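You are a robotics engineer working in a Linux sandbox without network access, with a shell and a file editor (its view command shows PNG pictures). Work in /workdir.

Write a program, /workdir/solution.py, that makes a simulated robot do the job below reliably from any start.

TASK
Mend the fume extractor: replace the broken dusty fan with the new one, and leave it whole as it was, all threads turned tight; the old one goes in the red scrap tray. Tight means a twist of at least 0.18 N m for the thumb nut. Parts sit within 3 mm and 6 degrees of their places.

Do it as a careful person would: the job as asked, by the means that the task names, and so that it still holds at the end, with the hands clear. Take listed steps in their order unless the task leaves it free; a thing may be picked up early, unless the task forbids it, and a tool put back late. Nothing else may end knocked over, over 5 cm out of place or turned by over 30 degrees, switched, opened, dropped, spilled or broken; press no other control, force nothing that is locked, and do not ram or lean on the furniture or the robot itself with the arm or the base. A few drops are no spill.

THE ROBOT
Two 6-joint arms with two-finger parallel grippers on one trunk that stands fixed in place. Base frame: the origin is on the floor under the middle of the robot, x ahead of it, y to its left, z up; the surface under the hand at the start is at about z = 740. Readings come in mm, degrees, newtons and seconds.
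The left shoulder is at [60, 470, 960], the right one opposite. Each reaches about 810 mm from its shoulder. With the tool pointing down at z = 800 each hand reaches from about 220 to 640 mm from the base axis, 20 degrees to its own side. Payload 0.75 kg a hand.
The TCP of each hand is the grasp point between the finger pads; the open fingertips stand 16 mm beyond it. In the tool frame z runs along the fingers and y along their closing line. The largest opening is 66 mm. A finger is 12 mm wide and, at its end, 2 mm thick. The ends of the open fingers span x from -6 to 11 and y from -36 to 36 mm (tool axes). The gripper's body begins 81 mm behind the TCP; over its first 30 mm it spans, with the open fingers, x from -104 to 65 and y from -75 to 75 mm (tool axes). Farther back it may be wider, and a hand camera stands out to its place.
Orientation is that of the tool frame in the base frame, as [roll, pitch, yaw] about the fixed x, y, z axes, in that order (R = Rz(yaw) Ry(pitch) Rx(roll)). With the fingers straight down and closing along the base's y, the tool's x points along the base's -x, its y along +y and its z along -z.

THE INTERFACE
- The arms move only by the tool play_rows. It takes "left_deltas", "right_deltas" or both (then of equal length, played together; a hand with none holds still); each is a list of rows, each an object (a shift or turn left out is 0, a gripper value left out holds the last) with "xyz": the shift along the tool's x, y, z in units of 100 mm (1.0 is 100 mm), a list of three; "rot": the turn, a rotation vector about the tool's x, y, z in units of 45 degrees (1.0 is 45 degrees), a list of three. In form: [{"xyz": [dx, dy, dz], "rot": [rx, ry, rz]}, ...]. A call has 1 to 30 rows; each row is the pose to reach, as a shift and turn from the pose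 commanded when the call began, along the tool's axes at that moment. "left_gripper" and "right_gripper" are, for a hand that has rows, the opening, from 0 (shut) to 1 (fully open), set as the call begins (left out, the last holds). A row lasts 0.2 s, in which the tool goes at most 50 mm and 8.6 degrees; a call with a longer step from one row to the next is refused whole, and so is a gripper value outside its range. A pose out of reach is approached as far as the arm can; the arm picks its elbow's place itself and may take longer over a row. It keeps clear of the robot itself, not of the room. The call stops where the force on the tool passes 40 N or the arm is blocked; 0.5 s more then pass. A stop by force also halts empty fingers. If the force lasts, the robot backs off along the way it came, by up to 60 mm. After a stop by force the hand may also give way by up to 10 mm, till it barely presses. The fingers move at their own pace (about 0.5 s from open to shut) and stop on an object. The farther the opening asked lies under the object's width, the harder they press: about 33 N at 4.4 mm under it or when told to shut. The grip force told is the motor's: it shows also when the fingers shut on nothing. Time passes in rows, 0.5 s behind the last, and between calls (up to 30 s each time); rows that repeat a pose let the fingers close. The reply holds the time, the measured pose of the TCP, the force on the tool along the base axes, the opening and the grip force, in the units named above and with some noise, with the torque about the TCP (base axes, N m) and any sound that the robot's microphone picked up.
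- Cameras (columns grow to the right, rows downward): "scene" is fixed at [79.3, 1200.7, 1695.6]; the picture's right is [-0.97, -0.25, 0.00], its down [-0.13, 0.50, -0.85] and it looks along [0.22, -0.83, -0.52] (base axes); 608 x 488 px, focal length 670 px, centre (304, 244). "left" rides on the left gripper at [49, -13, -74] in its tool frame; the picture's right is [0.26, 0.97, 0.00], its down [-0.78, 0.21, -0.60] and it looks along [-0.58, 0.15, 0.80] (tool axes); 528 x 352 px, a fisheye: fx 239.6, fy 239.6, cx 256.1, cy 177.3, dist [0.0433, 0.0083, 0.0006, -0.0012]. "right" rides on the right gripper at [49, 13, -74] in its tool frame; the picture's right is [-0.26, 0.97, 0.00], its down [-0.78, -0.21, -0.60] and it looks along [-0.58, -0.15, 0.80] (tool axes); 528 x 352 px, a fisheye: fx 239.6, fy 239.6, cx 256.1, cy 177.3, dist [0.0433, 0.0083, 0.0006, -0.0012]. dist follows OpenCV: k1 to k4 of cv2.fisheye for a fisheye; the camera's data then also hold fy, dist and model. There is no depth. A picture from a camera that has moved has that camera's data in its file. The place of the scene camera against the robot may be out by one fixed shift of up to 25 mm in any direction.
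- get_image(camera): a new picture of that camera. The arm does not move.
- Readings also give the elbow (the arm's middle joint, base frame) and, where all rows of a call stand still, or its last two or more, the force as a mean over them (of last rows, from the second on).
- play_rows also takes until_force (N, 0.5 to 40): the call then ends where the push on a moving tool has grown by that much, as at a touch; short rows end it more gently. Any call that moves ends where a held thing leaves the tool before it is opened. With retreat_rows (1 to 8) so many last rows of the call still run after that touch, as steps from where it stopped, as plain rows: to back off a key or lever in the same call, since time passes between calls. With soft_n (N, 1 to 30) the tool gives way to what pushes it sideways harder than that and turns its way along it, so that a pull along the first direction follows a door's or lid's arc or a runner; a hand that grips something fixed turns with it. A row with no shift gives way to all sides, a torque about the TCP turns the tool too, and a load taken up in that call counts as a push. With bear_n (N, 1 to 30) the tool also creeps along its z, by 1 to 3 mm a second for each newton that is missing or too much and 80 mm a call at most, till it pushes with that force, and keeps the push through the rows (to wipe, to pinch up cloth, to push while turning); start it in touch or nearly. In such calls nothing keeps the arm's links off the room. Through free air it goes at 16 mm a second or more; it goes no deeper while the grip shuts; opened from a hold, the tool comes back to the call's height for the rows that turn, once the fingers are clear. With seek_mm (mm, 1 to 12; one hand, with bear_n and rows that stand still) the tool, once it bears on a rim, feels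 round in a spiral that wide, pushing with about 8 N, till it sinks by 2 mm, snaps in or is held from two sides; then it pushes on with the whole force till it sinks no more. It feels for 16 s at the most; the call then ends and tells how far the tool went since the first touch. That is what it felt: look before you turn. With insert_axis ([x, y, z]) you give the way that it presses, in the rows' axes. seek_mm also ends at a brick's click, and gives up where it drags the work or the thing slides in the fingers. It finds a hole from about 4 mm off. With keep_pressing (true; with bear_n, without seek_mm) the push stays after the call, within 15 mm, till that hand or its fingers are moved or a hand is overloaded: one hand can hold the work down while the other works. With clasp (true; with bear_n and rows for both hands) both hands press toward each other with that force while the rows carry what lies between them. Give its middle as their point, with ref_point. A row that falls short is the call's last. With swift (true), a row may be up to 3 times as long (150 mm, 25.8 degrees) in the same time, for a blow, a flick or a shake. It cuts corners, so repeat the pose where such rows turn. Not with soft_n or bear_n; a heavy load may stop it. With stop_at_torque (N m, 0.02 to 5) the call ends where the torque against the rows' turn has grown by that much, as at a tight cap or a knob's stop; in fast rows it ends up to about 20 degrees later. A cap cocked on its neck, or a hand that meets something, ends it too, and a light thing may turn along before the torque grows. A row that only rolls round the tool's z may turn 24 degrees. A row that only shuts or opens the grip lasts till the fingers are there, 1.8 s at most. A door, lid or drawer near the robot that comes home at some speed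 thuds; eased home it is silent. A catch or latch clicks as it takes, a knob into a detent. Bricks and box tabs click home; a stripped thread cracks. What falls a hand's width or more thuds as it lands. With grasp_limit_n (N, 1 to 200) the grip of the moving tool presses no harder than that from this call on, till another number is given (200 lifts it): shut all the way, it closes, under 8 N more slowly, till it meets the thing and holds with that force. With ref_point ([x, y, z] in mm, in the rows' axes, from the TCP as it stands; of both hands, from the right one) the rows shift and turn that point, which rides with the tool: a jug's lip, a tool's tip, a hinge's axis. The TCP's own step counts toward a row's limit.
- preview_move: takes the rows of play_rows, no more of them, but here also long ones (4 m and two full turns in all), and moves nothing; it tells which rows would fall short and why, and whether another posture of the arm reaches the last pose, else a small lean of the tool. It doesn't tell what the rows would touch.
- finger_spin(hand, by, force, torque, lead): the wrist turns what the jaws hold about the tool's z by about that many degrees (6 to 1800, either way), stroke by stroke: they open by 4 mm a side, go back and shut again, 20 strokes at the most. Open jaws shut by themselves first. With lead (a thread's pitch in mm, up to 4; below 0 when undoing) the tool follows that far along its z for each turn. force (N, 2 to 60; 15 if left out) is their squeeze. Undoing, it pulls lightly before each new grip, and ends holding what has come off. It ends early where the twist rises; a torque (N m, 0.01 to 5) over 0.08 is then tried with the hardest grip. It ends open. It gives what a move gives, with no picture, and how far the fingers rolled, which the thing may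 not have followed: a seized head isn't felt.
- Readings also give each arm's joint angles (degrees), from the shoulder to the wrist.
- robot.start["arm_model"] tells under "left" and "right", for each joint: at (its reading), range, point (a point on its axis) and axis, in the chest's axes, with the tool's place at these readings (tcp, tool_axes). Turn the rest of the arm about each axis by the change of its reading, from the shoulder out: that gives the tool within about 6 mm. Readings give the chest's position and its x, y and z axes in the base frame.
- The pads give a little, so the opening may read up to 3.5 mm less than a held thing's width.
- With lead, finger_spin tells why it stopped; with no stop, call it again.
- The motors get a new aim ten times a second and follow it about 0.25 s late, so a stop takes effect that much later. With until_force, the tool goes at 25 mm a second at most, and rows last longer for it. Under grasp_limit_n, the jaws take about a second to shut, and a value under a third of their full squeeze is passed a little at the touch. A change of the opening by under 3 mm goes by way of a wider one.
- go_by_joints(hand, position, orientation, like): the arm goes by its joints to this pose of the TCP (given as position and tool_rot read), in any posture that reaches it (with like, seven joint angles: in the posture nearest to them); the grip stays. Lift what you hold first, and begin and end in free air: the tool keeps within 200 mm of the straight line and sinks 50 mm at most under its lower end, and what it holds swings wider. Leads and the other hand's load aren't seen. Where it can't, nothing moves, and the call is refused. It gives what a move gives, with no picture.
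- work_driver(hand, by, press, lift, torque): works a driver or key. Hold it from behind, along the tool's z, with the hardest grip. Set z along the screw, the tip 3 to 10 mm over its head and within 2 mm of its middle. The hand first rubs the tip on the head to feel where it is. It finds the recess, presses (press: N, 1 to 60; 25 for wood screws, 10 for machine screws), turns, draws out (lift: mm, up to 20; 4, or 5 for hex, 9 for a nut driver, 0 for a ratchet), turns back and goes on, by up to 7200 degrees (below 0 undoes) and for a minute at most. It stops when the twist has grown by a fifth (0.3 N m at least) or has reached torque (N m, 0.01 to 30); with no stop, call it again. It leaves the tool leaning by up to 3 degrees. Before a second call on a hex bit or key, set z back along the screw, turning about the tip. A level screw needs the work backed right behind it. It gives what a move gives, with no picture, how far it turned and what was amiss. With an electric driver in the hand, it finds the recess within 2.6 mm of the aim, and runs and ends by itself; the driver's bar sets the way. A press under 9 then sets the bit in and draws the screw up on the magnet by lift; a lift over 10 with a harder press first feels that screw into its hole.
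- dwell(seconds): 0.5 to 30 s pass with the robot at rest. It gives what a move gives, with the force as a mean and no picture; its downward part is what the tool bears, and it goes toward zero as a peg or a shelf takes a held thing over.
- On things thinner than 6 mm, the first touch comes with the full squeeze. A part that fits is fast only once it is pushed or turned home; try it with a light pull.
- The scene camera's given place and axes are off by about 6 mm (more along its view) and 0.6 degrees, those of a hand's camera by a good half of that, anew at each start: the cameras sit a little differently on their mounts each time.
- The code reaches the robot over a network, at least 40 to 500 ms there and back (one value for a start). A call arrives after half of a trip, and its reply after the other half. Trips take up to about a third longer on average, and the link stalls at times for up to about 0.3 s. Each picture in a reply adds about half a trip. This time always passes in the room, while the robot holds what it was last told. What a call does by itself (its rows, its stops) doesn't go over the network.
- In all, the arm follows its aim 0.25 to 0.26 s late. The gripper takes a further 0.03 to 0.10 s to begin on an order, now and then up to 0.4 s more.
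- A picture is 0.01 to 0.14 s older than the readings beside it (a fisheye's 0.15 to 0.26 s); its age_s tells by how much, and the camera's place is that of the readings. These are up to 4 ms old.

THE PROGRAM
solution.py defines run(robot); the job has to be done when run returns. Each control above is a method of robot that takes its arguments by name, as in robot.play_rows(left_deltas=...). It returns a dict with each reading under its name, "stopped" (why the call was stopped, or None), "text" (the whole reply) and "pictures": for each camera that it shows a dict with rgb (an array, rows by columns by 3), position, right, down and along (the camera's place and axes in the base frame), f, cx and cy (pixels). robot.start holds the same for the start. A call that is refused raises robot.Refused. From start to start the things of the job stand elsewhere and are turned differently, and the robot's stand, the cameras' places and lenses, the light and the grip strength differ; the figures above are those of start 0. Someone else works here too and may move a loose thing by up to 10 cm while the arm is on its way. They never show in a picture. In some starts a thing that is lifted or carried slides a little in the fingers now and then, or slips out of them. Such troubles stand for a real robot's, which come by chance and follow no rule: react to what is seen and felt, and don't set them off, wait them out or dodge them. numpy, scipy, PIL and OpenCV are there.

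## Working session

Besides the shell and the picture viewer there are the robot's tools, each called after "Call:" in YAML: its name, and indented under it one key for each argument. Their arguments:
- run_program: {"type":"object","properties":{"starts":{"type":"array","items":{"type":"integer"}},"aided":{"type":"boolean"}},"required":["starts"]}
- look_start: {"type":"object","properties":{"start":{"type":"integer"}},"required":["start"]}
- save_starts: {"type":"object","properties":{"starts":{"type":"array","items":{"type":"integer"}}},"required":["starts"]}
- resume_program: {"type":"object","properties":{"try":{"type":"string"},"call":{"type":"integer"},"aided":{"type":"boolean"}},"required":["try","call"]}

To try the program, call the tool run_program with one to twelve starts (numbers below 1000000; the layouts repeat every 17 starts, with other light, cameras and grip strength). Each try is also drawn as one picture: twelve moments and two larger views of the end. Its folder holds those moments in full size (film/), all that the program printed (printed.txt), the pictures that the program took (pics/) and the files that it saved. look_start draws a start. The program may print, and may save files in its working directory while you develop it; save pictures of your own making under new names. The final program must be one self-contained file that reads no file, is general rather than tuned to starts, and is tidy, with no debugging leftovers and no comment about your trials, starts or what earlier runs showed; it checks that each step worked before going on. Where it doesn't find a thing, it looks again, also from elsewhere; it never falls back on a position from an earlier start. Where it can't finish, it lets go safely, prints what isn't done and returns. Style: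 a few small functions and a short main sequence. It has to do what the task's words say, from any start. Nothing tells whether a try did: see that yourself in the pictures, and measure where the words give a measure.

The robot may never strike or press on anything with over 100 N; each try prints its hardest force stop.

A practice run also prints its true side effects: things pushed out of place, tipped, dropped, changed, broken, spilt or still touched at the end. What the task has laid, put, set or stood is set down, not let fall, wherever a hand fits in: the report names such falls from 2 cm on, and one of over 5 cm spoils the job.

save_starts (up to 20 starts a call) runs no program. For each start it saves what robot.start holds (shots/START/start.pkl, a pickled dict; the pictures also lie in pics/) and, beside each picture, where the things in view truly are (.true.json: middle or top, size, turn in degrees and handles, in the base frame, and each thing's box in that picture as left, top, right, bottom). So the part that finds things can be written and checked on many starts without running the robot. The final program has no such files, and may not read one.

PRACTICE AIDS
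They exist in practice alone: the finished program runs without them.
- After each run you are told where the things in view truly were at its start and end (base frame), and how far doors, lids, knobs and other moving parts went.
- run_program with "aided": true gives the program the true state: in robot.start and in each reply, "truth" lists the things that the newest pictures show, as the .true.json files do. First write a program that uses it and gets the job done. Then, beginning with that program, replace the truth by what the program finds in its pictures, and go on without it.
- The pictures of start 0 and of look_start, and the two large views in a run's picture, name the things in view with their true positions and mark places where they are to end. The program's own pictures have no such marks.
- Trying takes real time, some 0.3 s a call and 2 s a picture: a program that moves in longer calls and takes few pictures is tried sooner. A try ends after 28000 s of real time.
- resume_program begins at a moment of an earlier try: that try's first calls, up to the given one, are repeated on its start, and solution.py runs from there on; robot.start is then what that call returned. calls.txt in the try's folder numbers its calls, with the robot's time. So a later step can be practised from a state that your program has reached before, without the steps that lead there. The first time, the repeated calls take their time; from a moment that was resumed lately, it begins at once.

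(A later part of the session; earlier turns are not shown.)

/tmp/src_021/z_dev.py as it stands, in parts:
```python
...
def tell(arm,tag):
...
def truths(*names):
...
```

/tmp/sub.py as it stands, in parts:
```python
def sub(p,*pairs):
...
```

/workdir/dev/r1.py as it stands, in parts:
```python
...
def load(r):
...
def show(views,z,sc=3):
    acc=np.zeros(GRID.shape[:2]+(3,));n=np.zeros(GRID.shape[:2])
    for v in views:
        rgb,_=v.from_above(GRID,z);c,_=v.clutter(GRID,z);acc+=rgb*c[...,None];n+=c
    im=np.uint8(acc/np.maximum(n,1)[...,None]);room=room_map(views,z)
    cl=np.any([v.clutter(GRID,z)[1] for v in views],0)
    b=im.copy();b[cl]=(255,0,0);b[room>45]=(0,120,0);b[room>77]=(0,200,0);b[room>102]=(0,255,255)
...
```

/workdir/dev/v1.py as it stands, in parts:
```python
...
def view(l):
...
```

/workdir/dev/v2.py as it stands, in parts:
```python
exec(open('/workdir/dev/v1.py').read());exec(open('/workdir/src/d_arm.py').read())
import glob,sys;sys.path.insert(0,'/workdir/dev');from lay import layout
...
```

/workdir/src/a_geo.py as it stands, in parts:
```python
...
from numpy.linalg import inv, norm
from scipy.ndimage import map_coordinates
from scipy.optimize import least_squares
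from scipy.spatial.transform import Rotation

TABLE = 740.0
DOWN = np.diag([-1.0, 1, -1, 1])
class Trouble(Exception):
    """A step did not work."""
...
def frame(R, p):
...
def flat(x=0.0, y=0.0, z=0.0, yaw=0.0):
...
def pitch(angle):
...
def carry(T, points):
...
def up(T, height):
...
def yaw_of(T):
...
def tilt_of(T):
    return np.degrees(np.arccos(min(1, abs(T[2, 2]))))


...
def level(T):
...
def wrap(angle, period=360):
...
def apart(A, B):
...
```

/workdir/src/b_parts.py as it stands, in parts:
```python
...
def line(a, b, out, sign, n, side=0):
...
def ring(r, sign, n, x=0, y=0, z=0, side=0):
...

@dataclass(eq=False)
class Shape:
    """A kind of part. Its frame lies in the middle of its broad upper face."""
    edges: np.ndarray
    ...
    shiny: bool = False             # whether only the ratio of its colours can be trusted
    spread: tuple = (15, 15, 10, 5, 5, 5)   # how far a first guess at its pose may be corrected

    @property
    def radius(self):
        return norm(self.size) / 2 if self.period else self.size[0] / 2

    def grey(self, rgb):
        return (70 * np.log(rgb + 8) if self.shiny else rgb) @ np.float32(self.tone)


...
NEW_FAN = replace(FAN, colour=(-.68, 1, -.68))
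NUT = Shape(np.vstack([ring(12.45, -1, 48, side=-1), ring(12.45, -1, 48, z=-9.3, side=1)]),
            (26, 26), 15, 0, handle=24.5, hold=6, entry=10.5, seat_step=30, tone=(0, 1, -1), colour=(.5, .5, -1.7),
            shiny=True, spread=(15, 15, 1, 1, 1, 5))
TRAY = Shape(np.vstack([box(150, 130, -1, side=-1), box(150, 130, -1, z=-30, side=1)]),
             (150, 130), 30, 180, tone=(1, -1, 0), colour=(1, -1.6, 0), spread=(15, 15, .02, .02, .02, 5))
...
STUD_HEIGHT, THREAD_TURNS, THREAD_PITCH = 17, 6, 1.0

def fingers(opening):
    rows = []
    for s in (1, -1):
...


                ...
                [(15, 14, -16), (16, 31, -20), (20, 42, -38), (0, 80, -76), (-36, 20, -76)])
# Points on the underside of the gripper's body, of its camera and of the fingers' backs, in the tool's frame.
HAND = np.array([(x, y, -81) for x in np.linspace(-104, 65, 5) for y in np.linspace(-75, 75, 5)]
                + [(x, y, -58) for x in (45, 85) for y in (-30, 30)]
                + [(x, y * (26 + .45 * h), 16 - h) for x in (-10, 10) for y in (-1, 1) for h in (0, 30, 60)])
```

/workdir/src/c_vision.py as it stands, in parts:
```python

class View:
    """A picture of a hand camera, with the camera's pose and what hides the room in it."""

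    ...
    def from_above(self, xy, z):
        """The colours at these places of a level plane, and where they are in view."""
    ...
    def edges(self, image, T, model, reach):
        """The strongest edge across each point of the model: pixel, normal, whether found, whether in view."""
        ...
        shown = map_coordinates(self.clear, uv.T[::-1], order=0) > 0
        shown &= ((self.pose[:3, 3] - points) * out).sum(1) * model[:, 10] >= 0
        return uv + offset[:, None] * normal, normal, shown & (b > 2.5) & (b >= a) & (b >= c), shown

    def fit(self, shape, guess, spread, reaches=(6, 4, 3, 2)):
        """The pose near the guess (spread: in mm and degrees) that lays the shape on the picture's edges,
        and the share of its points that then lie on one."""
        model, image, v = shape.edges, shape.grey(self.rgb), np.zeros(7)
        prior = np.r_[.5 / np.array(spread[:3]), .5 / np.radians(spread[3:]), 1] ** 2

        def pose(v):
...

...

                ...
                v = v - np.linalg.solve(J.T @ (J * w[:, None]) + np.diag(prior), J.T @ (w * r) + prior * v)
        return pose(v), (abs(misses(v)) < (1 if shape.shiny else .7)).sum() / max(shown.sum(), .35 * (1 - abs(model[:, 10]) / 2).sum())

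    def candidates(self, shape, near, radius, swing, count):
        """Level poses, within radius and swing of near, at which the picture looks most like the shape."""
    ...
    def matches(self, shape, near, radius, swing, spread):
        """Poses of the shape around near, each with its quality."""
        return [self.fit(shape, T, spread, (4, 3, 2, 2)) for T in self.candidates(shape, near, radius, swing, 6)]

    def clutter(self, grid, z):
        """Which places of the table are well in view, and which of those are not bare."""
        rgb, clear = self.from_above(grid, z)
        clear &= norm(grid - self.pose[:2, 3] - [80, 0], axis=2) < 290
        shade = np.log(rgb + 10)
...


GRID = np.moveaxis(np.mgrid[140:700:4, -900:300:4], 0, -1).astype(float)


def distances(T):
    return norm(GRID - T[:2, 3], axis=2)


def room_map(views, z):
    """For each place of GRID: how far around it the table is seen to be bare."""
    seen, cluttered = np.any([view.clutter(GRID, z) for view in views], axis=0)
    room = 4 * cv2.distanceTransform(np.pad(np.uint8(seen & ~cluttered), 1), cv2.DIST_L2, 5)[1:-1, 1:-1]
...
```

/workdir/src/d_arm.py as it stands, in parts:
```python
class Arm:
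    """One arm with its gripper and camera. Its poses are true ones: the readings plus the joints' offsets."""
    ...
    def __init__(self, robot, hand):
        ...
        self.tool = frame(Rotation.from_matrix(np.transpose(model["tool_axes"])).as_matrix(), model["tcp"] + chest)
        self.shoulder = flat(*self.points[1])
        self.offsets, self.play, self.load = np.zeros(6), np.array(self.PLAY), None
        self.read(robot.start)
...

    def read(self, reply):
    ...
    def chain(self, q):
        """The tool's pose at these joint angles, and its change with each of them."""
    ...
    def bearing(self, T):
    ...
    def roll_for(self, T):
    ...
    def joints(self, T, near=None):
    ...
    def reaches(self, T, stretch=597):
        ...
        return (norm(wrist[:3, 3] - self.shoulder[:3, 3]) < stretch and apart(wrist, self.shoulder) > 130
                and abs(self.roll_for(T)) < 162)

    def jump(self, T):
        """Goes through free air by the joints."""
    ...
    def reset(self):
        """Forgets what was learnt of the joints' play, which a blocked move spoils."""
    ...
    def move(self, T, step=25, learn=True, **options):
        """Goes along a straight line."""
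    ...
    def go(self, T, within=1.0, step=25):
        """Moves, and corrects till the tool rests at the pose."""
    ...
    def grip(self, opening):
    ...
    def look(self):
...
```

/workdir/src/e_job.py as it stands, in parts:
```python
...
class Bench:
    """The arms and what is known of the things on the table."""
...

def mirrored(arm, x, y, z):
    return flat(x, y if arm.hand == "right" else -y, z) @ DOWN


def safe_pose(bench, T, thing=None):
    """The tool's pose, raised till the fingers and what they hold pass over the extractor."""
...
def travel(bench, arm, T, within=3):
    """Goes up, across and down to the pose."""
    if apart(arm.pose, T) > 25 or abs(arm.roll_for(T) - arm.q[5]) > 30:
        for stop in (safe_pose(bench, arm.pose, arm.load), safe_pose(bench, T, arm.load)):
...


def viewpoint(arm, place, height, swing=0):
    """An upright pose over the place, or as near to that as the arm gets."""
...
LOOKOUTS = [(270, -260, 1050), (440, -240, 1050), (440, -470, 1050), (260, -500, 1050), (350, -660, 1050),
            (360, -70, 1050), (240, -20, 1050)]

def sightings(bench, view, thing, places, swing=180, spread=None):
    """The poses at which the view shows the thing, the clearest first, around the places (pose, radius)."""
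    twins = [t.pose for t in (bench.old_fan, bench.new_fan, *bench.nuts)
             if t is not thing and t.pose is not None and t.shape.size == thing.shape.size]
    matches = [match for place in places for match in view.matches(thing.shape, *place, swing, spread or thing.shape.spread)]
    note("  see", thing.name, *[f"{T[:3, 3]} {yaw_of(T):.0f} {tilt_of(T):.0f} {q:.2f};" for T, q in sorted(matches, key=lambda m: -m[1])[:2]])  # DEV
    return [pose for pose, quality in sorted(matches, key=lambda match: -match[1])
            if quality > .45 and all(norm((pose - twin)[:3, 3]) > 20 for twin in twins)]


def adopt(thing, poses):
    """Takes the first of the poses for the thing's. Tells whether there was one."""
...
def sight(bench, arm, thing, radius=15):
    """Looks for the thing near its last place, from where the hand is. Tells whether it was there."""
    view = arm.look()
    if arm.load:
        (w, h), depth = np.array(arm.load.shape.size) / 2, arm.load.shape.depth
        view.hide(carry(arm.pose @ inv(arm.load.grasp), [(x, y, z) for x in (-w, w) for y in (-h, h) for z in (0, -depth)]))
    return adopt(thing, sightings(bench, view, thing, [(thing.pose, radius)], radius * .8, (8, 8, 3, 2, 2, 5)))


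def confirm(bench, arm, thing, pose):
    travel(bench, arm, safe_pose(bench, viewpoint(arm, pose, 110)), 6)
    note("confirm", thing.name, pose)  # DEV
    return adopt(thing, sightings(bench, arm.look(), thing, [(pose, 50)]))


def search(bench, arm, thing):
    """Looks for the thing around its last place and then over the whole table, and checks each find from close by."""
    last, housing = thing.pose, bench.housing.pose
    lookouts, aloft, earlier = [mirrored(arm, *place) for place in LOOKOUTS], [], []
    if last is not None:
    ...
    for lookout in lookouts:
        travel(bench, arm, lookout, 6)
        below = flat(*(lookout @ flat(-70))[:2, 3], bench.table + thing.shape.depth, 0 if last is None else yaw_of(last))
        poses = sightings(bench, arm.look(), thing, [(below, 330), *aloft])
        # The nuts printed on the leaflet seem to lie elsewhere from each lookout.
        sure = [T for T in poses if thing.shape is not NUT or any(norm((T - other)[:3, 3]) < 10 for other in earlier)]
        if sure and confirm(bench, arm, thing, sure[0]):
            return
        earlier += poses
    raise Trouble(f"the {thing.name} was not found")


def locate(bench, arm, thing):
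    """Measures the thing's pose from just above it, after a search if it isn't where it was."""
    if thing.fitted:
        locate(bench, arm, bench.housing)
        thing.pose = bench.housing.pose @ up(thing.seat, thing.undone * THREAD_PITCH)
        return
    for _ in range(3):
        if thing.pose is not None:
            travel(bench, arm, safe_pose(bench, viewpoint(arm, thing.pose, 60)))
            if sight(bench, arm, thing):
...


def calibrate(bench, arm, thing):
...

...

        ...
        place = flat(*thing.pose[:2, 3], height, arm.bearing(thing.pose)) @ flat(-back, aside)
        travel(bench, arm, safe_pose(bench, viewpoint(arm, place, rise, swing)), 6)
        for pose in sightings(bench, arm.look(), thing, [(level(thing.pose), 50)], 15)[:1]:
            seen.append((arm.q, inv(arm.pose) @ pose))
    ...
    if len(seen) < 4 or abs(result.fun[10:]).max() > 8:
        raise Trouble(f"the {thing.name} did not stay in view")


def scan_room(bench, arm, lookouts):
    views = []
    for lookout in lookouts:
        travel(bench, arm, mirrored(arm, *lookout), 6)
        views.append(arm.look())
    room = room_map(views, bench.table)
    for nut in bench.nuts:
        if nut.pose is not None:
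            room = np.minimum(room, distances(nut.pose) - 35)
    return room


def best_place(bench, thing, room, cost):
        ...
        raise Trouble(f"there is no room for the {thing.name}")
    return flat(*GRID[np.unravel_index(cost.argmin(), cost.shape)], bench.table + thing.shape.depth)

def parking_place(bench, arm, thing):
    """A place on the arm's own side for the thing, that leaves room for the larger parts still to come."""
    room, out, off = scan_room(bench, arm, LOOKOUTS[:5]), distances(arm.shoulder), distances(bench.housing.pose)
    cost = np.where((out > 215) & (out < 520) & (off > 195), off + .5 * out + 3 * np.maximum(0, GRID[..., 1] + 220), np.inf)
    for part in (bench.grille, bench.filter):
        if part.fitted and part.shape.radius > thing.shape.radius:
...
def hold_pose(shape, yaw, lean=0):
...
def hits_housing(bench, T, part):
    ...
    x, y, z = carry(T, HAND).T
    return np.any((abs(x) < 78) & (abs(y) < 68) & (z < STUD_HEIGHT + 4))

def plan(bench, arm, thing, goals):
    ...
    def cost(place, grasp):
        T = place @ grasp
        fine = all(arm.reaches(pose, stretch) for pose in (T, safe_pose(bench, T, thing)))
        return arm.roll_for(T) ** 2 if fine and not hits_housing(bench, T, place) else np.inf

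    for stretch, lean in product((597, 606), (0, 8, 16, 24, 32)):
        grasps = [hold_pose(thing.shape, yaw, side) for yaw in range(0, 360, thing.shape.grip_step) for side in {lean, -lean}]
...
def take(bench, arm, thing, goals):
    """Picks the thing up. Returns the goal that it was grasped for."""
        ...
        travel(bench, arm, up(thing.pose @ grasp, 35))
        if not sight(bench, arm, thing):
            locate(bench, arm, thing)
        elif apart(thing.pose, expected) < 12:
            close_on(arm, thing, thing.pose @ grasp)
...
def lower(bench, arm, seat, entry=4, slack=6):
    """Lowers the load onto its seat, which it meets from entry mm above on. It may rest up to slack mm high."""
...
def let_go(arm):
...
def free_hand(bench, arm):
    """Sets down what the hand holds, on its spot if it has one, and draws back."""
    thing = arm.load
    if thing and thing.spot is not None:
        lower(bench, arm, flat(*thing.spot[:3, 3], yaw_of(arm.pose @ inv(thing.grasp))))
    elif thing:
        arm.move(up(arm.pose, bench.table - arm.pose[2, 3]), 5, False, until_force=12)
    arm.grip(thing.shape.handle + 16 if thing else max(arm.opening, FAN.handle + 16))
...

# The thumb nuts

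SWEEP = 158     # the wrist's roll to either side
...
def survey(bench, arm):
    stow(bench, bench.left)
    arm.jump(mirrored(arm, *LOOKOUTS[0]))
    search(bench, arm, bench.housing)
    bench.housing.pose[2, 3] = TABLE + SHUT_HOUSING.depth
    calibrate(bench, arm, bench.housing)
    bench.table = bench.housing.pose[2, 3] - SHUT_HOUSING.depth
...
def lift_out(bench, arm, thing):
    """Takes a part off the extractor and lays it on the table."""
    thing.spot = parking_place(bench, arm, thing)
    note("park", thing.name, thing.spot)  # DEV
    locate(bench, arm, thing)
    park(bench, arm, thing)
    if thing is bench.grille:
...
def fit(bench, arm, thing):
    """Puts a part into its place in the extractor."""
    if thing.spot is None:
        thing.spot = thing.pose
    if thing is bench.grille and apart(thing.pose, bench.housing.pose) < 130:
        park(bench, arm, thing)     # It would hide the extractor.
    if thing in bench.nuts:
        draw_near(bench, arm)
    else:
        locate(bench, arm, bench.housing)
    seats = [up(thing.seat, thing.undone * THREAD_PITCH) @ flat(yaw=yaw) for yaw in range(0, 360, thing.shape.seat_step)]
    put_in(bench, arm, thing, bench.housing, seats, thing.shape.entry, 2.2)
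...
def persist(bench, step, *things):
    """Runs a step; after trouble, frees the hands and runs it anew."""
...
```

View /tmp/a.png

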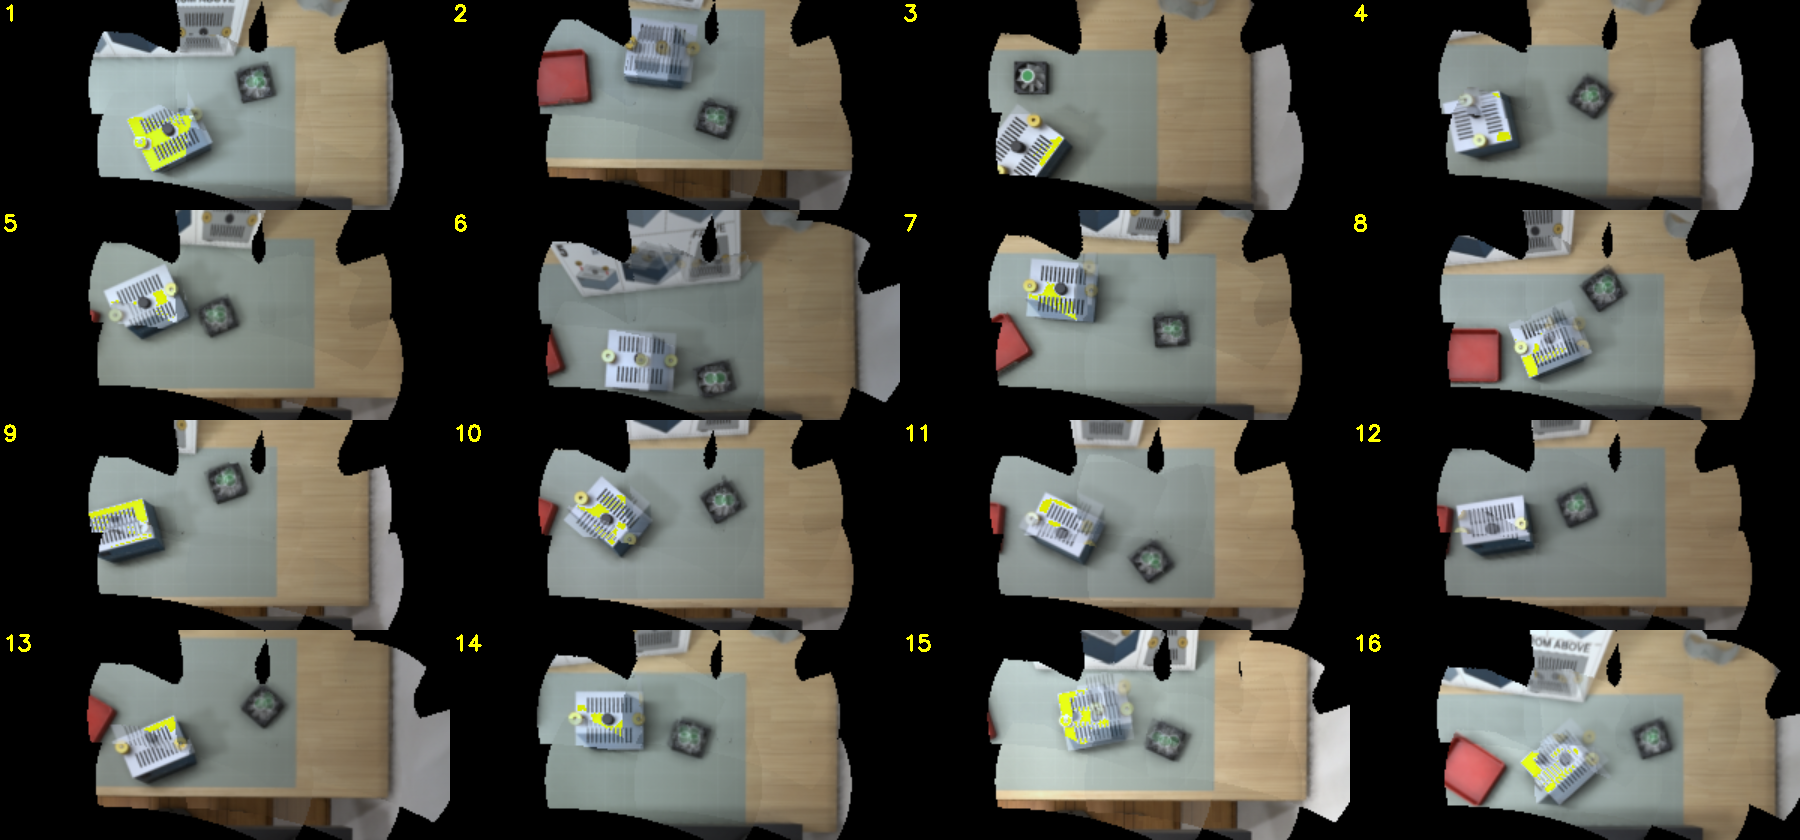

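```bash
cd /workdir; cp -r src /tmp/src_022; cat > /tmp/k.py <<'E'
import pickle
for f in('a_geo','b_parts','c_vision','d_arm','e_job'): exec(open(f'/workdir/src/{f}.py').read())
np.set_printoptions(precision=0,suppress=True,linewidth=200)
note=lambda *a:None
class R: start=pickle.load(open('/workdir/shots/0/start.pkl','rb'))
a=Arm(R,'right')
for out in (300,350,400,450,500):
  for h in (0,30,60,90):
    s=''
    for lean in (-40,40):
      for dz in (0,108):
        T=flat(60+out,-470,750+dz)@hold_pose(NUT,h,lean);q=a.joints(T)
        s+=f'{q[3:]} {a.roll_for(T):.0f} {int(a.reaches(T))} {norm(a.chain(q)[0]-T)>.1:d} | '
    print(out,h,s)
E
python3 /tmp/k.py
```

```text
300 0 [-0. 79. -0.] 0 1 0 | [-0. 93. -0.] 0 1 0 | [ -0. -43.  -0.] 0 1 0 | [-0. -7.  0.] 0 1 0 | 
300 30 [-14.  75. -13.] -21 1 0 | [-13.  90. -16.] -21 1 0 | [ 127.   38. -177.] -50 1 0 | [  80.   30. -122.] -50 1 0 | 
300 60 [-28.  66. -23.] -42 1 0 | [-26.  80. -30.] -42 1 0 | [  78.   41. -160.] -87 1 0 | [  56.   50. -129.] -87 1 0 | 
300 90 [-47.  53. -27.] -66 1 0 | [-40.  67. -42.] -66 1 0 | [  47.   53. -153.] -114 1 0 | [  40.   67. -138.] -114 1 0 | 
350 0 [-0. 87. -0.] 0 1 0 | [ -0. 100.  -0.] 0 1 0 | [ -0. -34.  -0.] 0 1 0 | [-0. -6.  0.] 0 1 0 | 
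350 30 [-14.  83. -15.] -22 1 0 | [-14.  96. -18.] -22 1 0 | [ 123.   33. -166.] -46 1 0 | [  79.   28. -117.] -46 1 0 | 
350 60 [-28.  72. -27.] -44 1 0 | [-27.  84. -34.] -44 1 0 | [  74.   41. -149.] -82 1 0 | [  56.   50. -124.] -82 1 0 | 
350 90 [-46.  57. -34.] -69 1 0 | [-40.  69. -46.] -69 1 0 | [  46.   57. -146.] -111 1 0 | [  40.   69. -134.] -111 1 0 | 
400 0 [-0. 97. -0.] 0 1 0 | [ -0. 108.  -0.] 0 1 0 | [ -0. -26.  -0.] 0 1 0 | [-0. -3.  0.] 0 1 0 | 
400 30 [-14.  91. -18.] -23 1 0 | [-15. 103. -21.] -23 1 0 | [ 115.   29. -154.] -43 1 0 | [  75.   27. -109.] -43 1 0 | 
400 60 [-28.  78. -32.] -46 1 0 | [-28.  90. -38.] -46 1 0 | [  69.   42. -139.] -79 1 0 | [  55.   51. -118.] -79 1 0 | 
400 90 [-44.  61. -41.] -71 1 0 | [-40.  72. -51.] -71 1 0 | [  44.   61. -139.] -109 1 0 | [  40.   72. -129.] -109 1 0 | 
450 0 [ -0. 110.  -0.] 0 1 0 | [ -0. 121.  -0.] 0 1 0 | [ -0. -19.  -0.] 0 1 0 | [ 1.  1. -1.] 0 1 0 | 
450 30 [-15. 103. -22.] -23 1 0 | [-16. 113. -25.] -23 1 0 | [ 105.   26. -141.] -41 1 0 | [  68.   27. -100.] -41 1 0 | 
450 60 [-28.  86. -37.] -47 1 0 | [-28.  96. -43.] -47 1 0 | [  64.   44. -129.] -77 1 0 | [  52.   52. -112.] -77 1 0 | 
450 90 [-43.  65. -48.] -73 1 0 | [-40.  75. -57.] -73 1 0 | [  43.   65. -133.] -107 1 0 | [  40.   75. -123.] -107 1 0 | 
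500 0 [ -0. 120.  -0.] 0 0 1 | [ -0. 129.  -0.] 0 0 1 | [ -0. -11.  -0.] 0 1 0 | [ 0.  5. -0.] 0 1 0 | 
500 30 [-16. 116. -25.] -24 0 1 | [-17. 126. -28.] -24 0 1 | [  92.   24. -125.] -40 1 0 | [ 60.  28. -90.] -40 1 0 | 
500 60 [-29.  97. -44.] -48 1 0 | [-30. 106. -50.] -48 1 0 | [  59.   47. -119.] -75 1 0 | [  50.   55. -105.] -75 1 0 | 
500 90 [-41.  71. -55.] -75 1 0 | [-39.  80. -63.] -75 1 0 | [  41.   71. -125.] -105 1 0 | [  39.   80. -117.] -105 1 0 | 
```

```bash
cd /workdir; cat > /tmp/w2.py <<'E'
import re,sys
sys.argv=['x']
exec(open('/workdir/dev/r1.py').read().split("if __name__")[0])
for r in ['020_start1','020_start2','020_start3','021_start4','021_start5','022_start6','021_start7','021_start8','021_start9','021_start10','021_start11','021_start12','022_start13','020_start14','022_start15','022_start16']:
    L,t=load(r);m=re.search(r'\[(\d+)\] park',t)
    c=int(m[1]);V=[view(l) for l in L if c-(17 if r[:3]=='022' else 14)<l['call']<=c and l['pose'][2,3]>1000]
    s=''
    for v in V:
        rgb,clear=v.from_above(GRID,740);ratio=rgb[...,0]/(rgb[...,2]+1)
        wood=clear&(ratio>1.25);e=min(GRID[0,wood.sum(0)>25,1],default=0)
        j=int((e+900)/4)
        s+=f"{e:.0f} ({np.median(ratio[:,j+4][clear[:,j+4]]):.2f} {np.median(ratio[:,max(0,j-5)][clear[:,max(0,j-5)]]) if clear[:,max(0,j-5)].any() else 0:.2f}) | "
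    print(r,s)
E
python3 /tmp/w2.py
```

```text
020_start1 -728 (1.46 1.00) | -728 (1.45 0.99) | -732 (1.45 1.00) | -732 (1.43 0.98) | 
020_start2 -776 (1.51 1.03) | -776 (1.45 0.98) | -780 (1.46 1.00) | -780 (1.46 0.99) | 
020_start3 -628 (1.58 1.07) | -628 (1.54 1.04) | -640 (1.52 1.04) | -640 (1.50 1.03) | 
021_start4 -632 (1.57 1.06) | -632 (1.54 1.03) | -640 (1.51 1.03) | -640 (1.49 1.01) | 
021_start5 -784 (1.56 1.05) | -780 (1.54 1.03) | -784 (1.53 1.02) | -784 (1.55 1.04) | 
022_start6 -780 (1.54 1.02) | -776 (1.50 1.00) | -780 (1.51 1.00) | -780 (1.52 1.01) | -784 (1.45 0.98) | 
021_start7 -784 (1.53 1.03) | -784 (1.48 1.00) | -788 (1.49 1.00) | -788 (1.50 1.02) | 
021_start8 -780 (1.51 1.02) | -780 (1.49 1.00) | -784 (1.49 1.01) | -784 (1.52 1.02) | 
021_start9 -680 (1.55 1.05) | -680 (1.51 1.03) | -684 (1.51 1.04) | -684 (1.48 1.02) | 
021_start10 -784 (1.52 1.01) | -780 (1.50 1.00) | -784 (1.51 1.01) | -784 (1.51 1.02) | 
021_start11 -780 (1.54 1.03) | -780 (1.51 1.02) | -784 (1.52 1.03) | -784 (1.53 1.03) | 
021_start12 -780 (1.55 1.05) | -780 (1.53 1.03) | -784 (1.52 1.03) | -788 (1.53 1.04) | 
022_start13 -732 (1.55 1.05) | -728 (1.53 1.02) | -736 (1.53 1.03) | -736 (1.50 1.02) | -744 (1.49 0.99) | 
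020_start14 -732 (1.54 1.04) | -732 (1.50 1.01) | -732 (1.49 1.01) | -732 (1.49 1.02) | 
022_start15 -784 (1.53 1.05) | -784 (1.50 1.01) | -784 (1.49 1.02) | -784 (1.47 1.01) | -788 (1.46 1.02) | 
022_start16 -824 (1.50 1.03) | -824 (1.45 1.01) | -828 (1.46 0.99) | -832 (1.49 1.01) | -836 (1.46 1.01) | 
```

```bash
cd /workdir; cat /tmp/sub.py; cat > /tmp/p1.py <<'E'
exec(open('/tmp/sub.py').read())
sub('/workdir/src/a_geo.py',
("from scipy.ndimage import map_coordinates\nfrom scipy.optimize import least_squares\n","from scipy.linalg import null_space\nfrom scipy.ndimage import map_coordinates, median_filter\nfrom scipy.optimize import least_squares\nfrom scipy.spatial import ConvexHull\n"),
("min(1, abs(T[2, 2]))","min(1, T[2, 2])"))
sub('/workdir/src/b_parts.py',
('''@dataclass(eq=False)
class Shape:''','''def outline(bodies, eye):
    """The edge model of the outline of two convex bodies, as seen from the eye."""
    def seen(points):
        return points @ across / (1 - points @ eye / (eye @ eye))[:, None]

    across, rows = null_space([eye]), []
    hulls = [ConvexHull(seen(body)) for body in bodies]
    for body, hull, other in zip(bodies, hulls, hulls[::-1]):
        own = np.vstack([line(a, b, across @ out, -1, 1 + int(norm(b - a) / 2))
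                         for (a, b), out in zip(body[hull.simplices], hull.equations[:, :2])])
        rows.append(own[(seen(own[:, :3]) @ other.equations[:, :2].T + other.equations[:, 2]).max(1) > .5])
    return np.vstack(rows)


@dataclass(eq=False)
class Shape:'''),
('''    spread: tuple = (15, 15, 10, 5, 5, 5)   # how far a first guess at its pose may be corrected
''','''    spread: tuple = (15, 15, 10, 5, 5, 5)   # how far a first guess at its pose may be corrected
    bodies: tuple = ()              # of a nut: the points of its disc and of its boss
    tilt: float = 0.0               # of a nut: how far its top is tipped over toward x
'''),
('''    def grey(self, rgb):''','''    def edges_from(self, eye):
        if self.bodies:
            return outline(self.bodies, eye)
        return self.edges[((eye - self.edges[:, :3]) * self.edges[:, 3:6]).sum(1) * self.edges[:, 10] >= 0]

    def grey(self, rgb):'''),
('''NUT = Shape(np.vstack([ring(12.45, -1, 48, side=-1), ring(12.45, -1, 48, z=-9.3, side=1)]),
            (26, 26), 15, 0, handle=24.5, hold=6, entry=10.5, seat_step=30, tone=(0, 1, -1), colour=(.5, .5, -1.7),
            shiny=True, spread=(15, 15, 1, 1, 1, 5))
''','''NUT = Shape(ring(12.45, -1, 48), (26, 26), 15, 0, handle=24.5, hold=6, entry=10.5, seat_step=30, tone=(0, 1, -1),
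            colour=(.5, .5, -1.7), shiny=True, spread=(15, 15, 1, 1, 1, 5),
            bodies=(cylinder(12.47, 0, -9.3), cylinder(6.3, -9.3, -15)))
'''),
('''def outline(bodies, eye):''','''def cylinder(r, *heights):
    return np.vstack([ring(r, 0, int(4 * r), z=z)[:, :3] for z in heights])


def outline(bodies, eye):'''),
('''def fingers(opening):''','''def tipped(angle):
    """A nut's turn about the middle of its disc."""
    return flat(z=-4.65) @ pitch(angle) @ flat(z=4.65)


def lying_nut(tilt):
    bodies = tuple(carry(tipped(tilt), body) for body in NUT.bodies)
    depth = -np.vstack(bodies)[:, 2].min()
    return replace(NUT, bodies=bodies, tilt=tilt, depth=depth, hold=max(NUT.hold, 18.5 - depth), grip_step=180)


# A nut can rest upright, on the edges of its boss and its disc, on its rim, or upside down.
NUT_RESTS = [NUT, lying_nut(43), lying_nut(90), replace(lying_nut(180), grip_step=15)]


def fingers(opening):'''),
('''# Points on the underside of the gripper's body, of its camera and of the fingers' backs, in the tool's frame.''',
'''# Points on the underside of the gripper's body, on its camera, the wrist and the fingers' backs, in the tool's frame.'''),
('''for y in (-30, 30)]
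''','''for y in (-30, 30)] + list(cylinder(55, -230)[::20])
'''))
sub('/workdir/src/c_vision.py',
('''        shown &= ((self.pose[:3, 3] - points) * out).sum(1) * model[:, 10] >= 0
''',''),
('''        model, image, v = shape.edges, shape.grey(self.rgb), np.zeros(7)
''','''        model, image, v = shape.edges_from(carry(inv(guess), self.pose[:3, 3])), shape.grey(self.rgb), np.zeros(7)
'''),
('''max(shown.sum(), .35 * (1 - abs(model[:, 10]) / 2).sum())''','''max(shown.sum(), .35 * len(model))'''),
('''        return [self.fit(shape, T, spread, (4, 3, 2, 2)) for T in self.candidates(shape, near, radius, swing, 6)]
''','''        guesses = [level(near), *self.candidates(shape, near, radius, swing, 6)]
        return [self.fit(shape, T, spread, (4, 3, 2, 2)) for T in guesses]

    def brass(self, z):
        """How much yellower than their surroundings the places of GRID look at this height."""
        rgb, clear = self.from_above(GRID, z)
        tone = cv2.blur(70 * np.log((rgb[..., :2].min(2) + 8) / (rgb[..., 2] + 8)), (3, 3))
        return (tone - median_filter(tone, 13)) * clear * (rgb @ np.float32(NUT.colour) > 0)

    def table_end(self):
        """The y up to which the table's wood is seen on the right. The wall stands there."""
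        rgb, clear = self.from_above(GRID, TABLE)
        wood = clear & (rgb[..., 0] > 1.25 * rgb[..., 2])
        return min(GRID[0, wood.sum(0) > 25, 1], default=self.pose[1, 3] - 100)
'''),
('''    def clutter(self, grid, z):''','''    def clutter(self, z):'''),
('''self.from_above(grid, z)
        clear &= norm(grid - self.pose[:2, 3] - [80, 0], axis=2) < 290''','''self.from_above(GRID, z)
        clear &= distances(flat(80) @ self.pose) < 290'''),
('''

GRID = np.moveaxis(np.mgrid[140:700:4, -900:300:4], 0, -1).astype(float)


def distances(T):
    return norm(GRID - T[:2, 3], axis=2)
''',''),
('''class View:''','''GRID = np.moveaxis(np.mgrid[140:700:4, -900:300:4], 0, -1).astype(float)     # places on the table


def distances(T):
    return norm(GRID - T[:2, 3], axis=2)


def peak(values):
    return GRID[np.unravel_index(values.argmax(), values.shape)]


class View:'''),
("view.clutter(GRID, z)","view.clutter(z)"))
sub('/workdir/src/d_arm.py',
('''        self.shoulder = flat(*self.points[1])
''','''        self.shoulder, self.wall = flat(*self.points[1]), -np.inf
'''),
('''                and abs(self.roll_for(T)) < 162)''','''                and abs(self.roll_for(T)) < 162 and carry(T, HAND)[:, 1].min() > self.wall + 10)'''))
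E
python3 /tmp/p1.py; sed -i 's/clutter(GRID,z)/clutter(z)/g' dev/r1.py
```

```text
def sub(p,*pairs):
    p='/workdir/'+p;s=open(p).read()
    for a,b in pairs:
        assert a in s,(p,a)
        s=s.replace(a,b)
    open(p,'w').write(s)
def between(p,a,b,new):
    p='/workdir/'+p;s=open(p).read();i=s.index(a);j=s.index(b,i) if b else len(s)
    open(p,'w').write(s[:i]+new+s[j:])Traceback (most recent call last):
  File "/tmp/p1.py", line 2, in <module>
    sub('/workdir/src/a_geo.py',
    ~~~^^^^^^^^^^^^^^^^^^^^^^^^^
    ("from scipy.ndimage import map_coordinates\nfrom scipy.optimize import least_squares\n","from scipy.linalg import null_space\nfrom scipy.ndimage import map_coordinates, median_filter\nfrom scipy.optimize import least_squares\nfrom scipy.spatial import ConvexHull\n"),
    ^^^^^^^^^^^^^^^^^^^^^^^^^^^^^^^^^^^^^^^^^^^^^^^^^^^^^^^^^^^^^^^^^^^^^^^^^^^^^^^^^^^^^^^^^^^^^^^^^^^^^^^^^^^^^^^^^^^^^^^^^^^^^^^^^^^^^^^^^^^^^^^^^^^^^^^^^^^^^^^^^^^^^^^^^^^^^^^^^^^^^^^^^^^^^^^^^^^^^^^^^^^^^^^^^^^^^^^^^^^^^^^^^^^^^^^^^^^^^^^^^^^^^^^^^^^^^^^^^^^^^^^^^^^^
    ("min(1, abs(T[2, 2]))","min(1, T[2, 2])"))
    ^^^^^^^^^^^^^^^^^^^^^^^^^^^^^^^^^^^^^^^^^^^
  File "<string>", line 2, in sub
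FileNotFoundError: [Errno 2] No such file or directory: '/workdir//workdir/src/a_geo.py'
```

```bash
cd /workdir; sed -i "s#'/workdir/src/#'src/#; s#^(\"min(1, abs(T\[2, 2\]))\",\"min(1, T\[2, 2\])\"))#)#" /tmp/p1.py; python3 /tmp/p1.py; cat > /tmp/p2.py <<'E'
exec(open('/tmp/sub.py').read())
p='src/e_job.py'
sub('src/b_parts.py',("hold=max(NUT.hold, 18.5 - depth), grip_step=180)","hold=max(NUT.hold, 18.5 - depth), grip_step=180,\n                   spread=(15, 15, .02, 1, 1, 5))"))
sub(p,
('''def mirrored(arm, x, y, z):
    return flat(x, y if arm.hand == "right" else -y, z) @ DOWN
''','''def mirrored(arm, x, y, z):
    """An upright pose of the right hand, kept off the wall, or its like for the left one."""
    return flat(x, max(y, arm.wall + 110) if arm.hand == "right" else -y, z) @ DOWN
'''),
("abs(arm.roll_for(T) - arm.q[5]) > 30","abs(arm.roll_for(T) - arm.roll_for(arm.pose)) > 30"),
('''def sightings(bench, view, thing, places, swing=180, spread=None):
    """The poses at which the view shows the thing, the clearest first, around the places (pose, radius)."""
    twins = [t.pose for t in (bench.old_fan, bench.new_fan, *bench.nuts)
             if t is not thing and t.pose is not None and t.shape.size == thing.shape.size]
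    matches = [match for place in places for match in view.matches(thing.shape, *place, swing, spread or thing.shape.spread)]
''','''def look_from(bench, arm, T):
    travel(bench, arm, safe_pose(bench, T), 6)
    return arm.look()


def twins(bench, thing):
    """The poses of the other things that look like this one."""
    return [bench.housing.pose @ other.seat if other.fitted else other.pose for other in (bench.old_fan, bench.new_fan, *bench.nuts)
            if other is not thing and other.shape.size == thing.shape.size]


def sightings(bench, view, thing, places, swing=180, spread=np.inf):
    """The poses at which the view shows the thing, the clearest first, around the places (pose, radius)."""
    spread = np.minimum(spread, thing.shape.spread)
    matches = [match for place in places for match in view.matches(thing.shape, *place, swing, spread)]
'''),
("for twin in twins)]","for twin in twins(bench, thing))]"),
('''def confirm(bench, arm, thing, pose):
    travel(bench, arm, safe_pose(bench, viewpoint(arm, pose, 110)), 6)
    note("confirm", thing.name, pose)  # DEV
    return adopt(thing, sightings(bench, arm.look(), thing, [(pose, 50)]))


''',''),
("lookouts, aloft, earlier = [mirrored(arm, *place) for place in LOOKOUTS], [], []","lookouts, aloft = [mirrored(arm, *place) for place in LOOKOUTS], []"),
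('''        travel(bench, arm, lookout, 6)
        below =''','''        below ='''),
('''        poses = sightings(bench, arm.look(), thing, [(below, 330), *aloft])
        # The nuts printed on the leaflet seem to lie elsewhere from each lookout.
        sure = [T for T in poses if thing.shape is not NUT or any(norm((T - other)[:3, 3]) < 10 for other in earlier)]
        if sure and confirm(bench, arm, thing, sure[0]):
            return
        earlier += poses
''','''        for pose in sightings(bench, look_from(bench, arm, lookout), thing, [(below, 330), *aloft])[:1]:
            if adopt(thing, sightings(bench, look_from(bench, arm, viewpoint(arm, pose, 110)), thing, [(pose, 50)])):
                return
'''),
('''        return
    for _ in range(3):
        if thing.pose is not None:''','''        return
    if thing in bench.nuts:
        return set_upright(bench, arm, thing)
    for _ in range(3):
        if thing.pose is not None:'''),
('''        travel(bench, arm, safe_pose(bench, viewpoint(arm, place, rise, swing)), 6)
        for pose in sightings(bench, arm.look(), thing, [(level(thing.pose), 50)], 15)[:1]:''','''        view = look_from(bench, arm, viewpoint(arm, place, rise, swing))
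        for pose in sightings(bench, view, thing, [(level(thing.pose), 50)], 15)[:1]:'''),
('''    views = []
    for lookout in lookouts:
        travel(bench, arm, mirrored(arm, *lookout), 6)
        views.append(arm.look())
    room = room_map(views, bench.table)
''','''    room = room_map([look_from(bench, arm, mirrored(arm, *place)) for place in lookouts], bench.table)
'''),
("    return room\n","    return room * (GRID[..., 1] > arm.wall + 40)\n"),
("flat(*GRID[np.unravel_index(cost.argmin(), cost.shape)], bench","flat(*peak(-cost), bench"),
("    cost = np.where((out > 215) & (out < 520) & (off > 195), off + .5 * out + 3 * np.maximum(0, GRID[..., 1] + 220), np.inf)\n",
 "    fine = (out > 215) & (out < 520) & (off > 195) & (GRID[..., 1] > arm.wall + 115)\n    cost = np.where(fine, off + .5 * out + 3 * np.maximum(0, GRID[..., 1] + 220), np.inf)\n"),
("    return room * (GRID[..., 1] > arm.wall + 40)\n","    return room * (GRID[..., 1] > arm.wall)\n"),
('''    return np.any((abs(x) < 78) & (abs(y) < 68) & (z < STUD_HEIGHT + 4))''','''    return np.any((abs(x) < 78) & (abs(y) < 68) & (z < 4 + STUD_HEIGHT * (abs(y) < 40)))'''),
("fine = all(arm.reaches(pose, stretch)","fine = tilt_of(T) < 41 and all(arm.reaches(pose, stretch)"),
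("(0, 8, 16, 24, 32))","range(0, 41, 8))"),
('''        if not sight(bench, arm, thing):
            locate(bench, arm, thing)
        elif apart''','''        if not sight(bench, arm, thing):
            break
        if apart'''),
('''    raise Trouble(f"the {thing.name} did not stay in view")


def feel_load''','''    raise Trouble(f"the {thing.name} is not where it was")


def feel_load'''),
('''    """Sets down what the hand holds, on its spot if it has one, and draws back."""
    thing = arm.load
    if thing and thing.spot is not None:
        lower(bench, arm, flat(*thing.spot[:3, 3], yaw_of(arm.pose @ inv(thing.grasp))))
    elif thing:
''','''    """Sets down what the hand holds, on its spot if it can, and draws back."""
    thing, down = arm.load, False
    if thing and thing.spot is not None:
        with suppress(Trouble):
            lower(bench, arm, flat(*thing.spot[:2, 3], bench.table + thing.shape.depth, yaw_of(arm.pose @ inv(thing.grasp))))
            down = True
    if arm.load and not down:
'''),
('''        if arm.load:
            arm.load.spot = None
''',''),
('''    arm.jump(mirrored(arm, *LOOKOUTS[0]))
''','''    arm.jump(mirrored(arm, *LOOKOUTS[0]))
    arm.wall = arm.look().table_end()
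    note("wall", arm.wall)  # DEV
'''),
('''    thing.spot = parking_place(bench, arm, thing)
    note("park", thing.name, thing.spot)  # DEV
    locate(bench, arm, thing)
''','''    locate(bench, arm, thing)
    thing.spot = parking_place(bench, arm, thing)
    note("park", thing.name, thing.spot)  # DEV
'''),
('''    if thing.spot is None:
        thing.spot = thing.pose
''','''    locate(bench, arm, thing)
    if thing.spot is None:
        thing.spot = thing.pose
'''),
('''# The thumb nuts
''','''# A loose thumb nut

def on_extractor(bench, places):
    x, y = np.moveaxis((places - bench.housing.pose[:2, 3]) @ bench.housing.pose[:2, :2], -1, 0)
    return (abs(x) < 74) & (abs(y) < 62)


def brass_map(bench, views, nut):
    """How clearly two of the views show brass at each place of the table or the grille, but for the other nut."""
    maps = [[view.brass(floor + 8) for view in views] for floor in (bench.table, bench.housing.pose[2, 3])]
    low, high = np.sort(maps, axis=1)[:, -2]
    return np.where(on_extractor(bench, GRID), high, low) * (distances(*twins(bench, nut)) > 18)


def agreement(views, shape, guess):
    """How well the views agree on the shape at a pose near the guess, and that pose."""
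    poses, weights = zip(*(view.fit(shape, guess, (8, 8, .02, .1, .1, 5)) for view in views))
    pose = level(np.average(poses, 0, np.square(weights) + 1e-6))
    return np.mean([view.fit(shape, pose, [.05] * 6, (2, 2))[1] for view in views]), pose


def examine(bench, arm, nut, place):
    """Looks at the place from three sides. Tells whether the nut is there, and notes how it lies."""
    place = flat(*place, bench.table, arm.bearing(flat(*place)))
    views = [look_from(bench, arm, viewpoint(arm, place @ flat(y=aside), 0)) for aside in (-90, 0, 90)]
    brass = brass_map(bench, views, nut) * (distances(place) < 80)
    note("examine", place, brass.max(), peak(brass))  # DEV
    if brass.max() < 10:
        return False
    middle = GRID[(distances(flat(*peak(brass))) < 20) & (brass > brass.max() / 2)].mean(0)
    floors = bench.housing.pose[2, 3] + np.array([0, THREAD_TURNS * THREAD_PITCH]) if on_extractor(bench, middle) else [bench.table]
    fits = [(*agreement(views, shape, flat(*middle, floor + shape.depth, yaw)), shape)
            for shape in NUT_RESTS for floor in floors for yaw in range(0, 360, 30 if shape.tilt % 180 else 360)]
    quality, pose, shape = max(fits, key=lambda fit: fit[0])
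    note("  lies", *[f"{s.tilt} {T[:3, 3]} {yaw_of(T):.0f} {q:.2f};" for q, T, s in [max((f for f in fits if f[2] is r), key=lambda f: f[0]) for r in NUT_RESTS]]); truths("nut")  # DEV
    if quality > .3:
        nut.pose, nut.shape = pose, shape
    return quality > .3


def find_nut(bench, arm, nut):
    """Looks for the nut near its last place and then over the whole table."""
    if examine(bench, arm, nut, nut.pose[:2, 3]):
        return
    locate(bench, arm, bench.housing)
    views = [look_from(bench, arm, mirrored(arm, *place)) for place in LOOKOUTS]
    by_bare_table = cv2.dilate(room_map(views, bench.table), np.ones((25, 25))) > 0
    brass = brass_map(bench, views, nut) * (by_bare_table | on_extractor(bench, GRID))
    for _ in range(3):
        if brass.max() > 10 and examine(bench, arm, nut, peak(brass)):
            return
        brass *= distances(flat(*peak(brass))) > 40
    raise Trouble("a thumb nut was not found")


def find_bay(bench, arm):
    """A place on the table that faces a side to which the hand can lean far over."""
    room, out = scan_room(bench, arm, LOOKOUTS[:5]), distances(arm.shoulder)
    middle = peak(room * (out > 300) * (out < 500))
    bays = [flat(*middle, bench.table, arm.bearing(flat(*middle)) + side) @ flat(-75) for side in (-80, -60, -40, 40, 60, 80)]
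    bays = [bay for bay in bays if arm.reaches(up(bay, 120) @ hold_pose(NUT, 0, -40)) and arm.reaches(bay @ hold_pose(NUT, 180, 40))]
    if not bays:
        raise Trouble("there is no room to stand a thumb nut up")
    return max(bays, key=lambda bay: room[distances(bay) < 4].mean())


def set_upright(bench, arm, nut):
    """Finds the nut and stands it up: the hand takes it leaning one way and sets it down leaning the other."""
    find_nut(bench, arm, nut)
    bay = find_bay(bench, arm) if nut.shape.tilt else None
    for _ in range(8):
        if not nut.shape.tilt:
            return
        if nut.shape.tilt == 180:
            nut.pose = flat(*nut.pose[:3, 3], yaw_of(bay))
        ready = apart(nut.pose, bay) < 25 and abs(wrap(yaw_of(nut.pose) - yaw_of(bay))) < 15
        goal = bay @ flat(yaw=180) @ tipped(-min(80, nut.shape.tilt)) if ready else bay
        goal = up(goal, bench.table - carry(goal, np.vstack(nut.shape.bodies))[:, 2].min())
        note("upright", nut.shape.tilt, ready, bay)  # DEV
        take(bench, arm, nut, [goal])
        travel(bench, arm, up(goal, 10) @ nut.grasp, 2)
        arm.move(up(goal, -1) @ nut.grasp, 3, False)
        tell(arm, "  set")  # DEV
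        nut.pose = goal
        let_go(arm)
        find_nut(bench, arm, nut)
    raise Trouble("a thumb nut does not stand upright")


# The threads
'''))
E
python3 /tmp/p2.py; cat > dev/t20.py <<'E'
def trial(robot):
    bench=Bench(robot);arm=bench.right;nut=bench.nuts[0]
    for s in [(survey,),(unscrew,nut),(lift_out,nut)]: persist(bench,*s)
    rng=np.random.default_rng(int(bench.housing.pose[0,3]))
    for k in range(3):
        try:
            locate(bench,arm,nut)
            take(bench,arm,nut,[nut.pose])
            lean=rng.uniform(25,60)
            T=up(flat(*nut.spot[:3,3],arm.bearing(nut.spot)+rng.uniform(-60,60)),rng.uniform(50,70))@hold_pose(NUT,0,-lean)
            arm.go(safe_pose(bench,T),5);arm.go(T,5);note('DROP',lean);nut.pose=arm.pose@inv(nut.grasp);arm.grip(45)
            free_hand(bench,arm)
            persist(bench,locate,nut)
        except Trouble as t:
            note('TROUBLE',t);arm.reset();free_hand(bench,arm)
E
dev/mk.sh t20.py
```

```text
(no output)
```

Call:
run_program:
  starts: [9,16,3]
  aided: true

```text
start 9: the program ran to its end; ended at 778 s after 439 calls; force stops 0; side effects: none; picture: runs/023_start9/film.png
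truly, at the start (base frame, mm): extractor housing middle [391.0, -60.0, 789.0], turned -75.0 degrees; new fan middle [522.0, -307.0, 758.0], turned -161.0 degrees; carbon filter middle [391.0, -60.0, 805.0], turned -75.0 degrees; extractor grille middle [391.0, -60.0, 828.0], turned -75.0 degrees; thumb nut middle [375.0, 0.0, 829.0], turned -75.0 degrees; thumb nut middle [407.0, -119.0, 829.0], turned -75.0 degrees; scrap top [395.0, 143.0, 744.0], turned -66.0 degrees; red scrap tray middle [395.0, 143.0, 755.0], turned -66.0 degrees; leaflet middle [716.0, -21.0, 873.0], turned -94.0 degrees
truly, at the end (base frame, mm): extractor housing middle [391.0, -60.0, 789.0], turned -75.0 degrees; new fan middle [522.0, -307.0, 758.0], turned -161.0 degrees; carbon filter middle [391.0, -60.0, 805.0], turned -75.0 degrees; extractor grille middle [391.0, -60.0, 828.0], turned -75.0 degrees; thumb nut middle [375.0, 0.0, 829.0], turned -75.0 degrees; thumb nut middle [371.0, -558.0, 747.0], turned -147.0 degrees; scrap top [395.0, 143.0, 744.0], turned -66.0 degrees; green plug middle [434.0, 446.0, 746.0], turned -90.0 degrees; yellow plug middle [434.0, 560.0, 746.0], turned -90.0 degrees; safety goggles middle [780.0, -517.0, 777.0], turned -105.0 degrees; red scrap tray middle [395.0, 143.0, 755.0], turned -66.0 degrees

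start 16: the program ran to its end; ended at 590 s after 347 calls; force stops 0; side effects: none; picture: runs/023_start16/film.png
truly, at the start (base frame, mm): extractor housing middle [320.0, -270.0, 789.0], turned -48.0 degrees; new fan middle [400.0, -507.0, 758.0], turned -71.0 degrees; carbon filter middle [320.0, -270.0, 805.0], turned -48.0 degrees; extractor grille middle [320.0, -270.0, 828.0], turned -48.0 degrees; thumb nut middle [278.0, -224.0, 829.0], turned -48.0 degrees; thumb nut middle [361.0, -316.0, 829.0], turned -48.0 degrees; scrap top [318.0, -29.0, 744.0], turned 57.0 degrees; red scrap tray middle [318.0, -29.0, 755.0], turned 57.0 degrees; leaflet middle [623.0, -130.0, 873.0], turned -97.0 degrees; green plug middle [334.0, 296.0, 746.0], turned -90.0 degrees
truly, at the end (base frame, mm): extractor housing middle [319.0, -270.0, 789.0], turned -48.0 degrees; new fan middle [400.0, -507.0, 758.0], turned -71.0 degrees; carbon filter middle [319.0, -270.0, 805.0], turned -48.0 degrees; extractor grille middle [319.0, -270.0, 828.0], turned -48.0 degrees; thumb nut middle [278.0, -224.0, 829.0], turned -48.0 degrees; thumb nut middle [436.0, -698.0, 747.0], turned 74.0 degrees; scrap top [318.0, -29.0, 744.0], turned 57.0 degrees; safety goggles middle [680.0, -667.0, 777.0], turned -105.0 degrees; yellow plug middle [334.0, 410.0, 746.0], turned -90.0 degrees; green plug middle [334.0, 296.0, 746.0], turned -90.0 degrees; wiring chart middle [644.0, 590.0, 906.0], turned -90.0 degrees

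start 3: the program ran to its end; ended at 1004 s after 674 calls; force stops 0; side effects: none; picture: runs/023_start3/film.png
truly, at the start (base frame, mm): extractor housing middle [294.0, -76.0, 789.0], turned -36.0 degrees; new fan middle [495.0, -62.0, 758.0], turned 90.0 degrees; carbon filter middle [294.0, -76.0, 805.0], turned -36.0 degrees; extractor grille middle [294.0, -76.0, 828.0], turned -36.0 degrees; thumb nut middle [244.0, -39.0, 829.0], turned -36.0 degrees; thumb nut middle [344.0, -113.0, 829.0], turned -36.0 degrees; scrap top [489.0, 250.0, 744.0], turned -70.0 degrees; red scrap tray middle [489.0, 250.0, 755.0], turned -70.0 degrees
truly, at the end (base frame, mm): extractor housing middle [294.0, -77.0, 789.0], turned -37.0 degrees; new fan middle [495.0, -62.0, 758.0], turned 90.0 degrees; carbon filter middle [294.0, -77.0, 805.0], turned -37.0 degrees; extractor grille middle [294.0, -77.0, 828.0], turned -37.0 degrees; thumb nut middle [244.0, -40.0, 829.0], turned -37.0 degrees; thumb nut middle [433.0, -220.0, 747.0], turned -19.0 degrees; scrap top [489.0, 250.0, 744.0], turned -70.0 degrees; green plug middle [384.0, 496.0, 746.0], turned -90.0 degrees; safety goggles middle [730.0, -468.0, 777.0], turned -105.0 degrees; yellow plug middle [384.0, 610.0, 746.0], turned -90.0 degrees; leaflet middle [713.0, 46.0, 873.0], turned -88.0 degrees; red scrap tray middle [489.0, 250.0, 755.0], turned -70.0 degrees
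```

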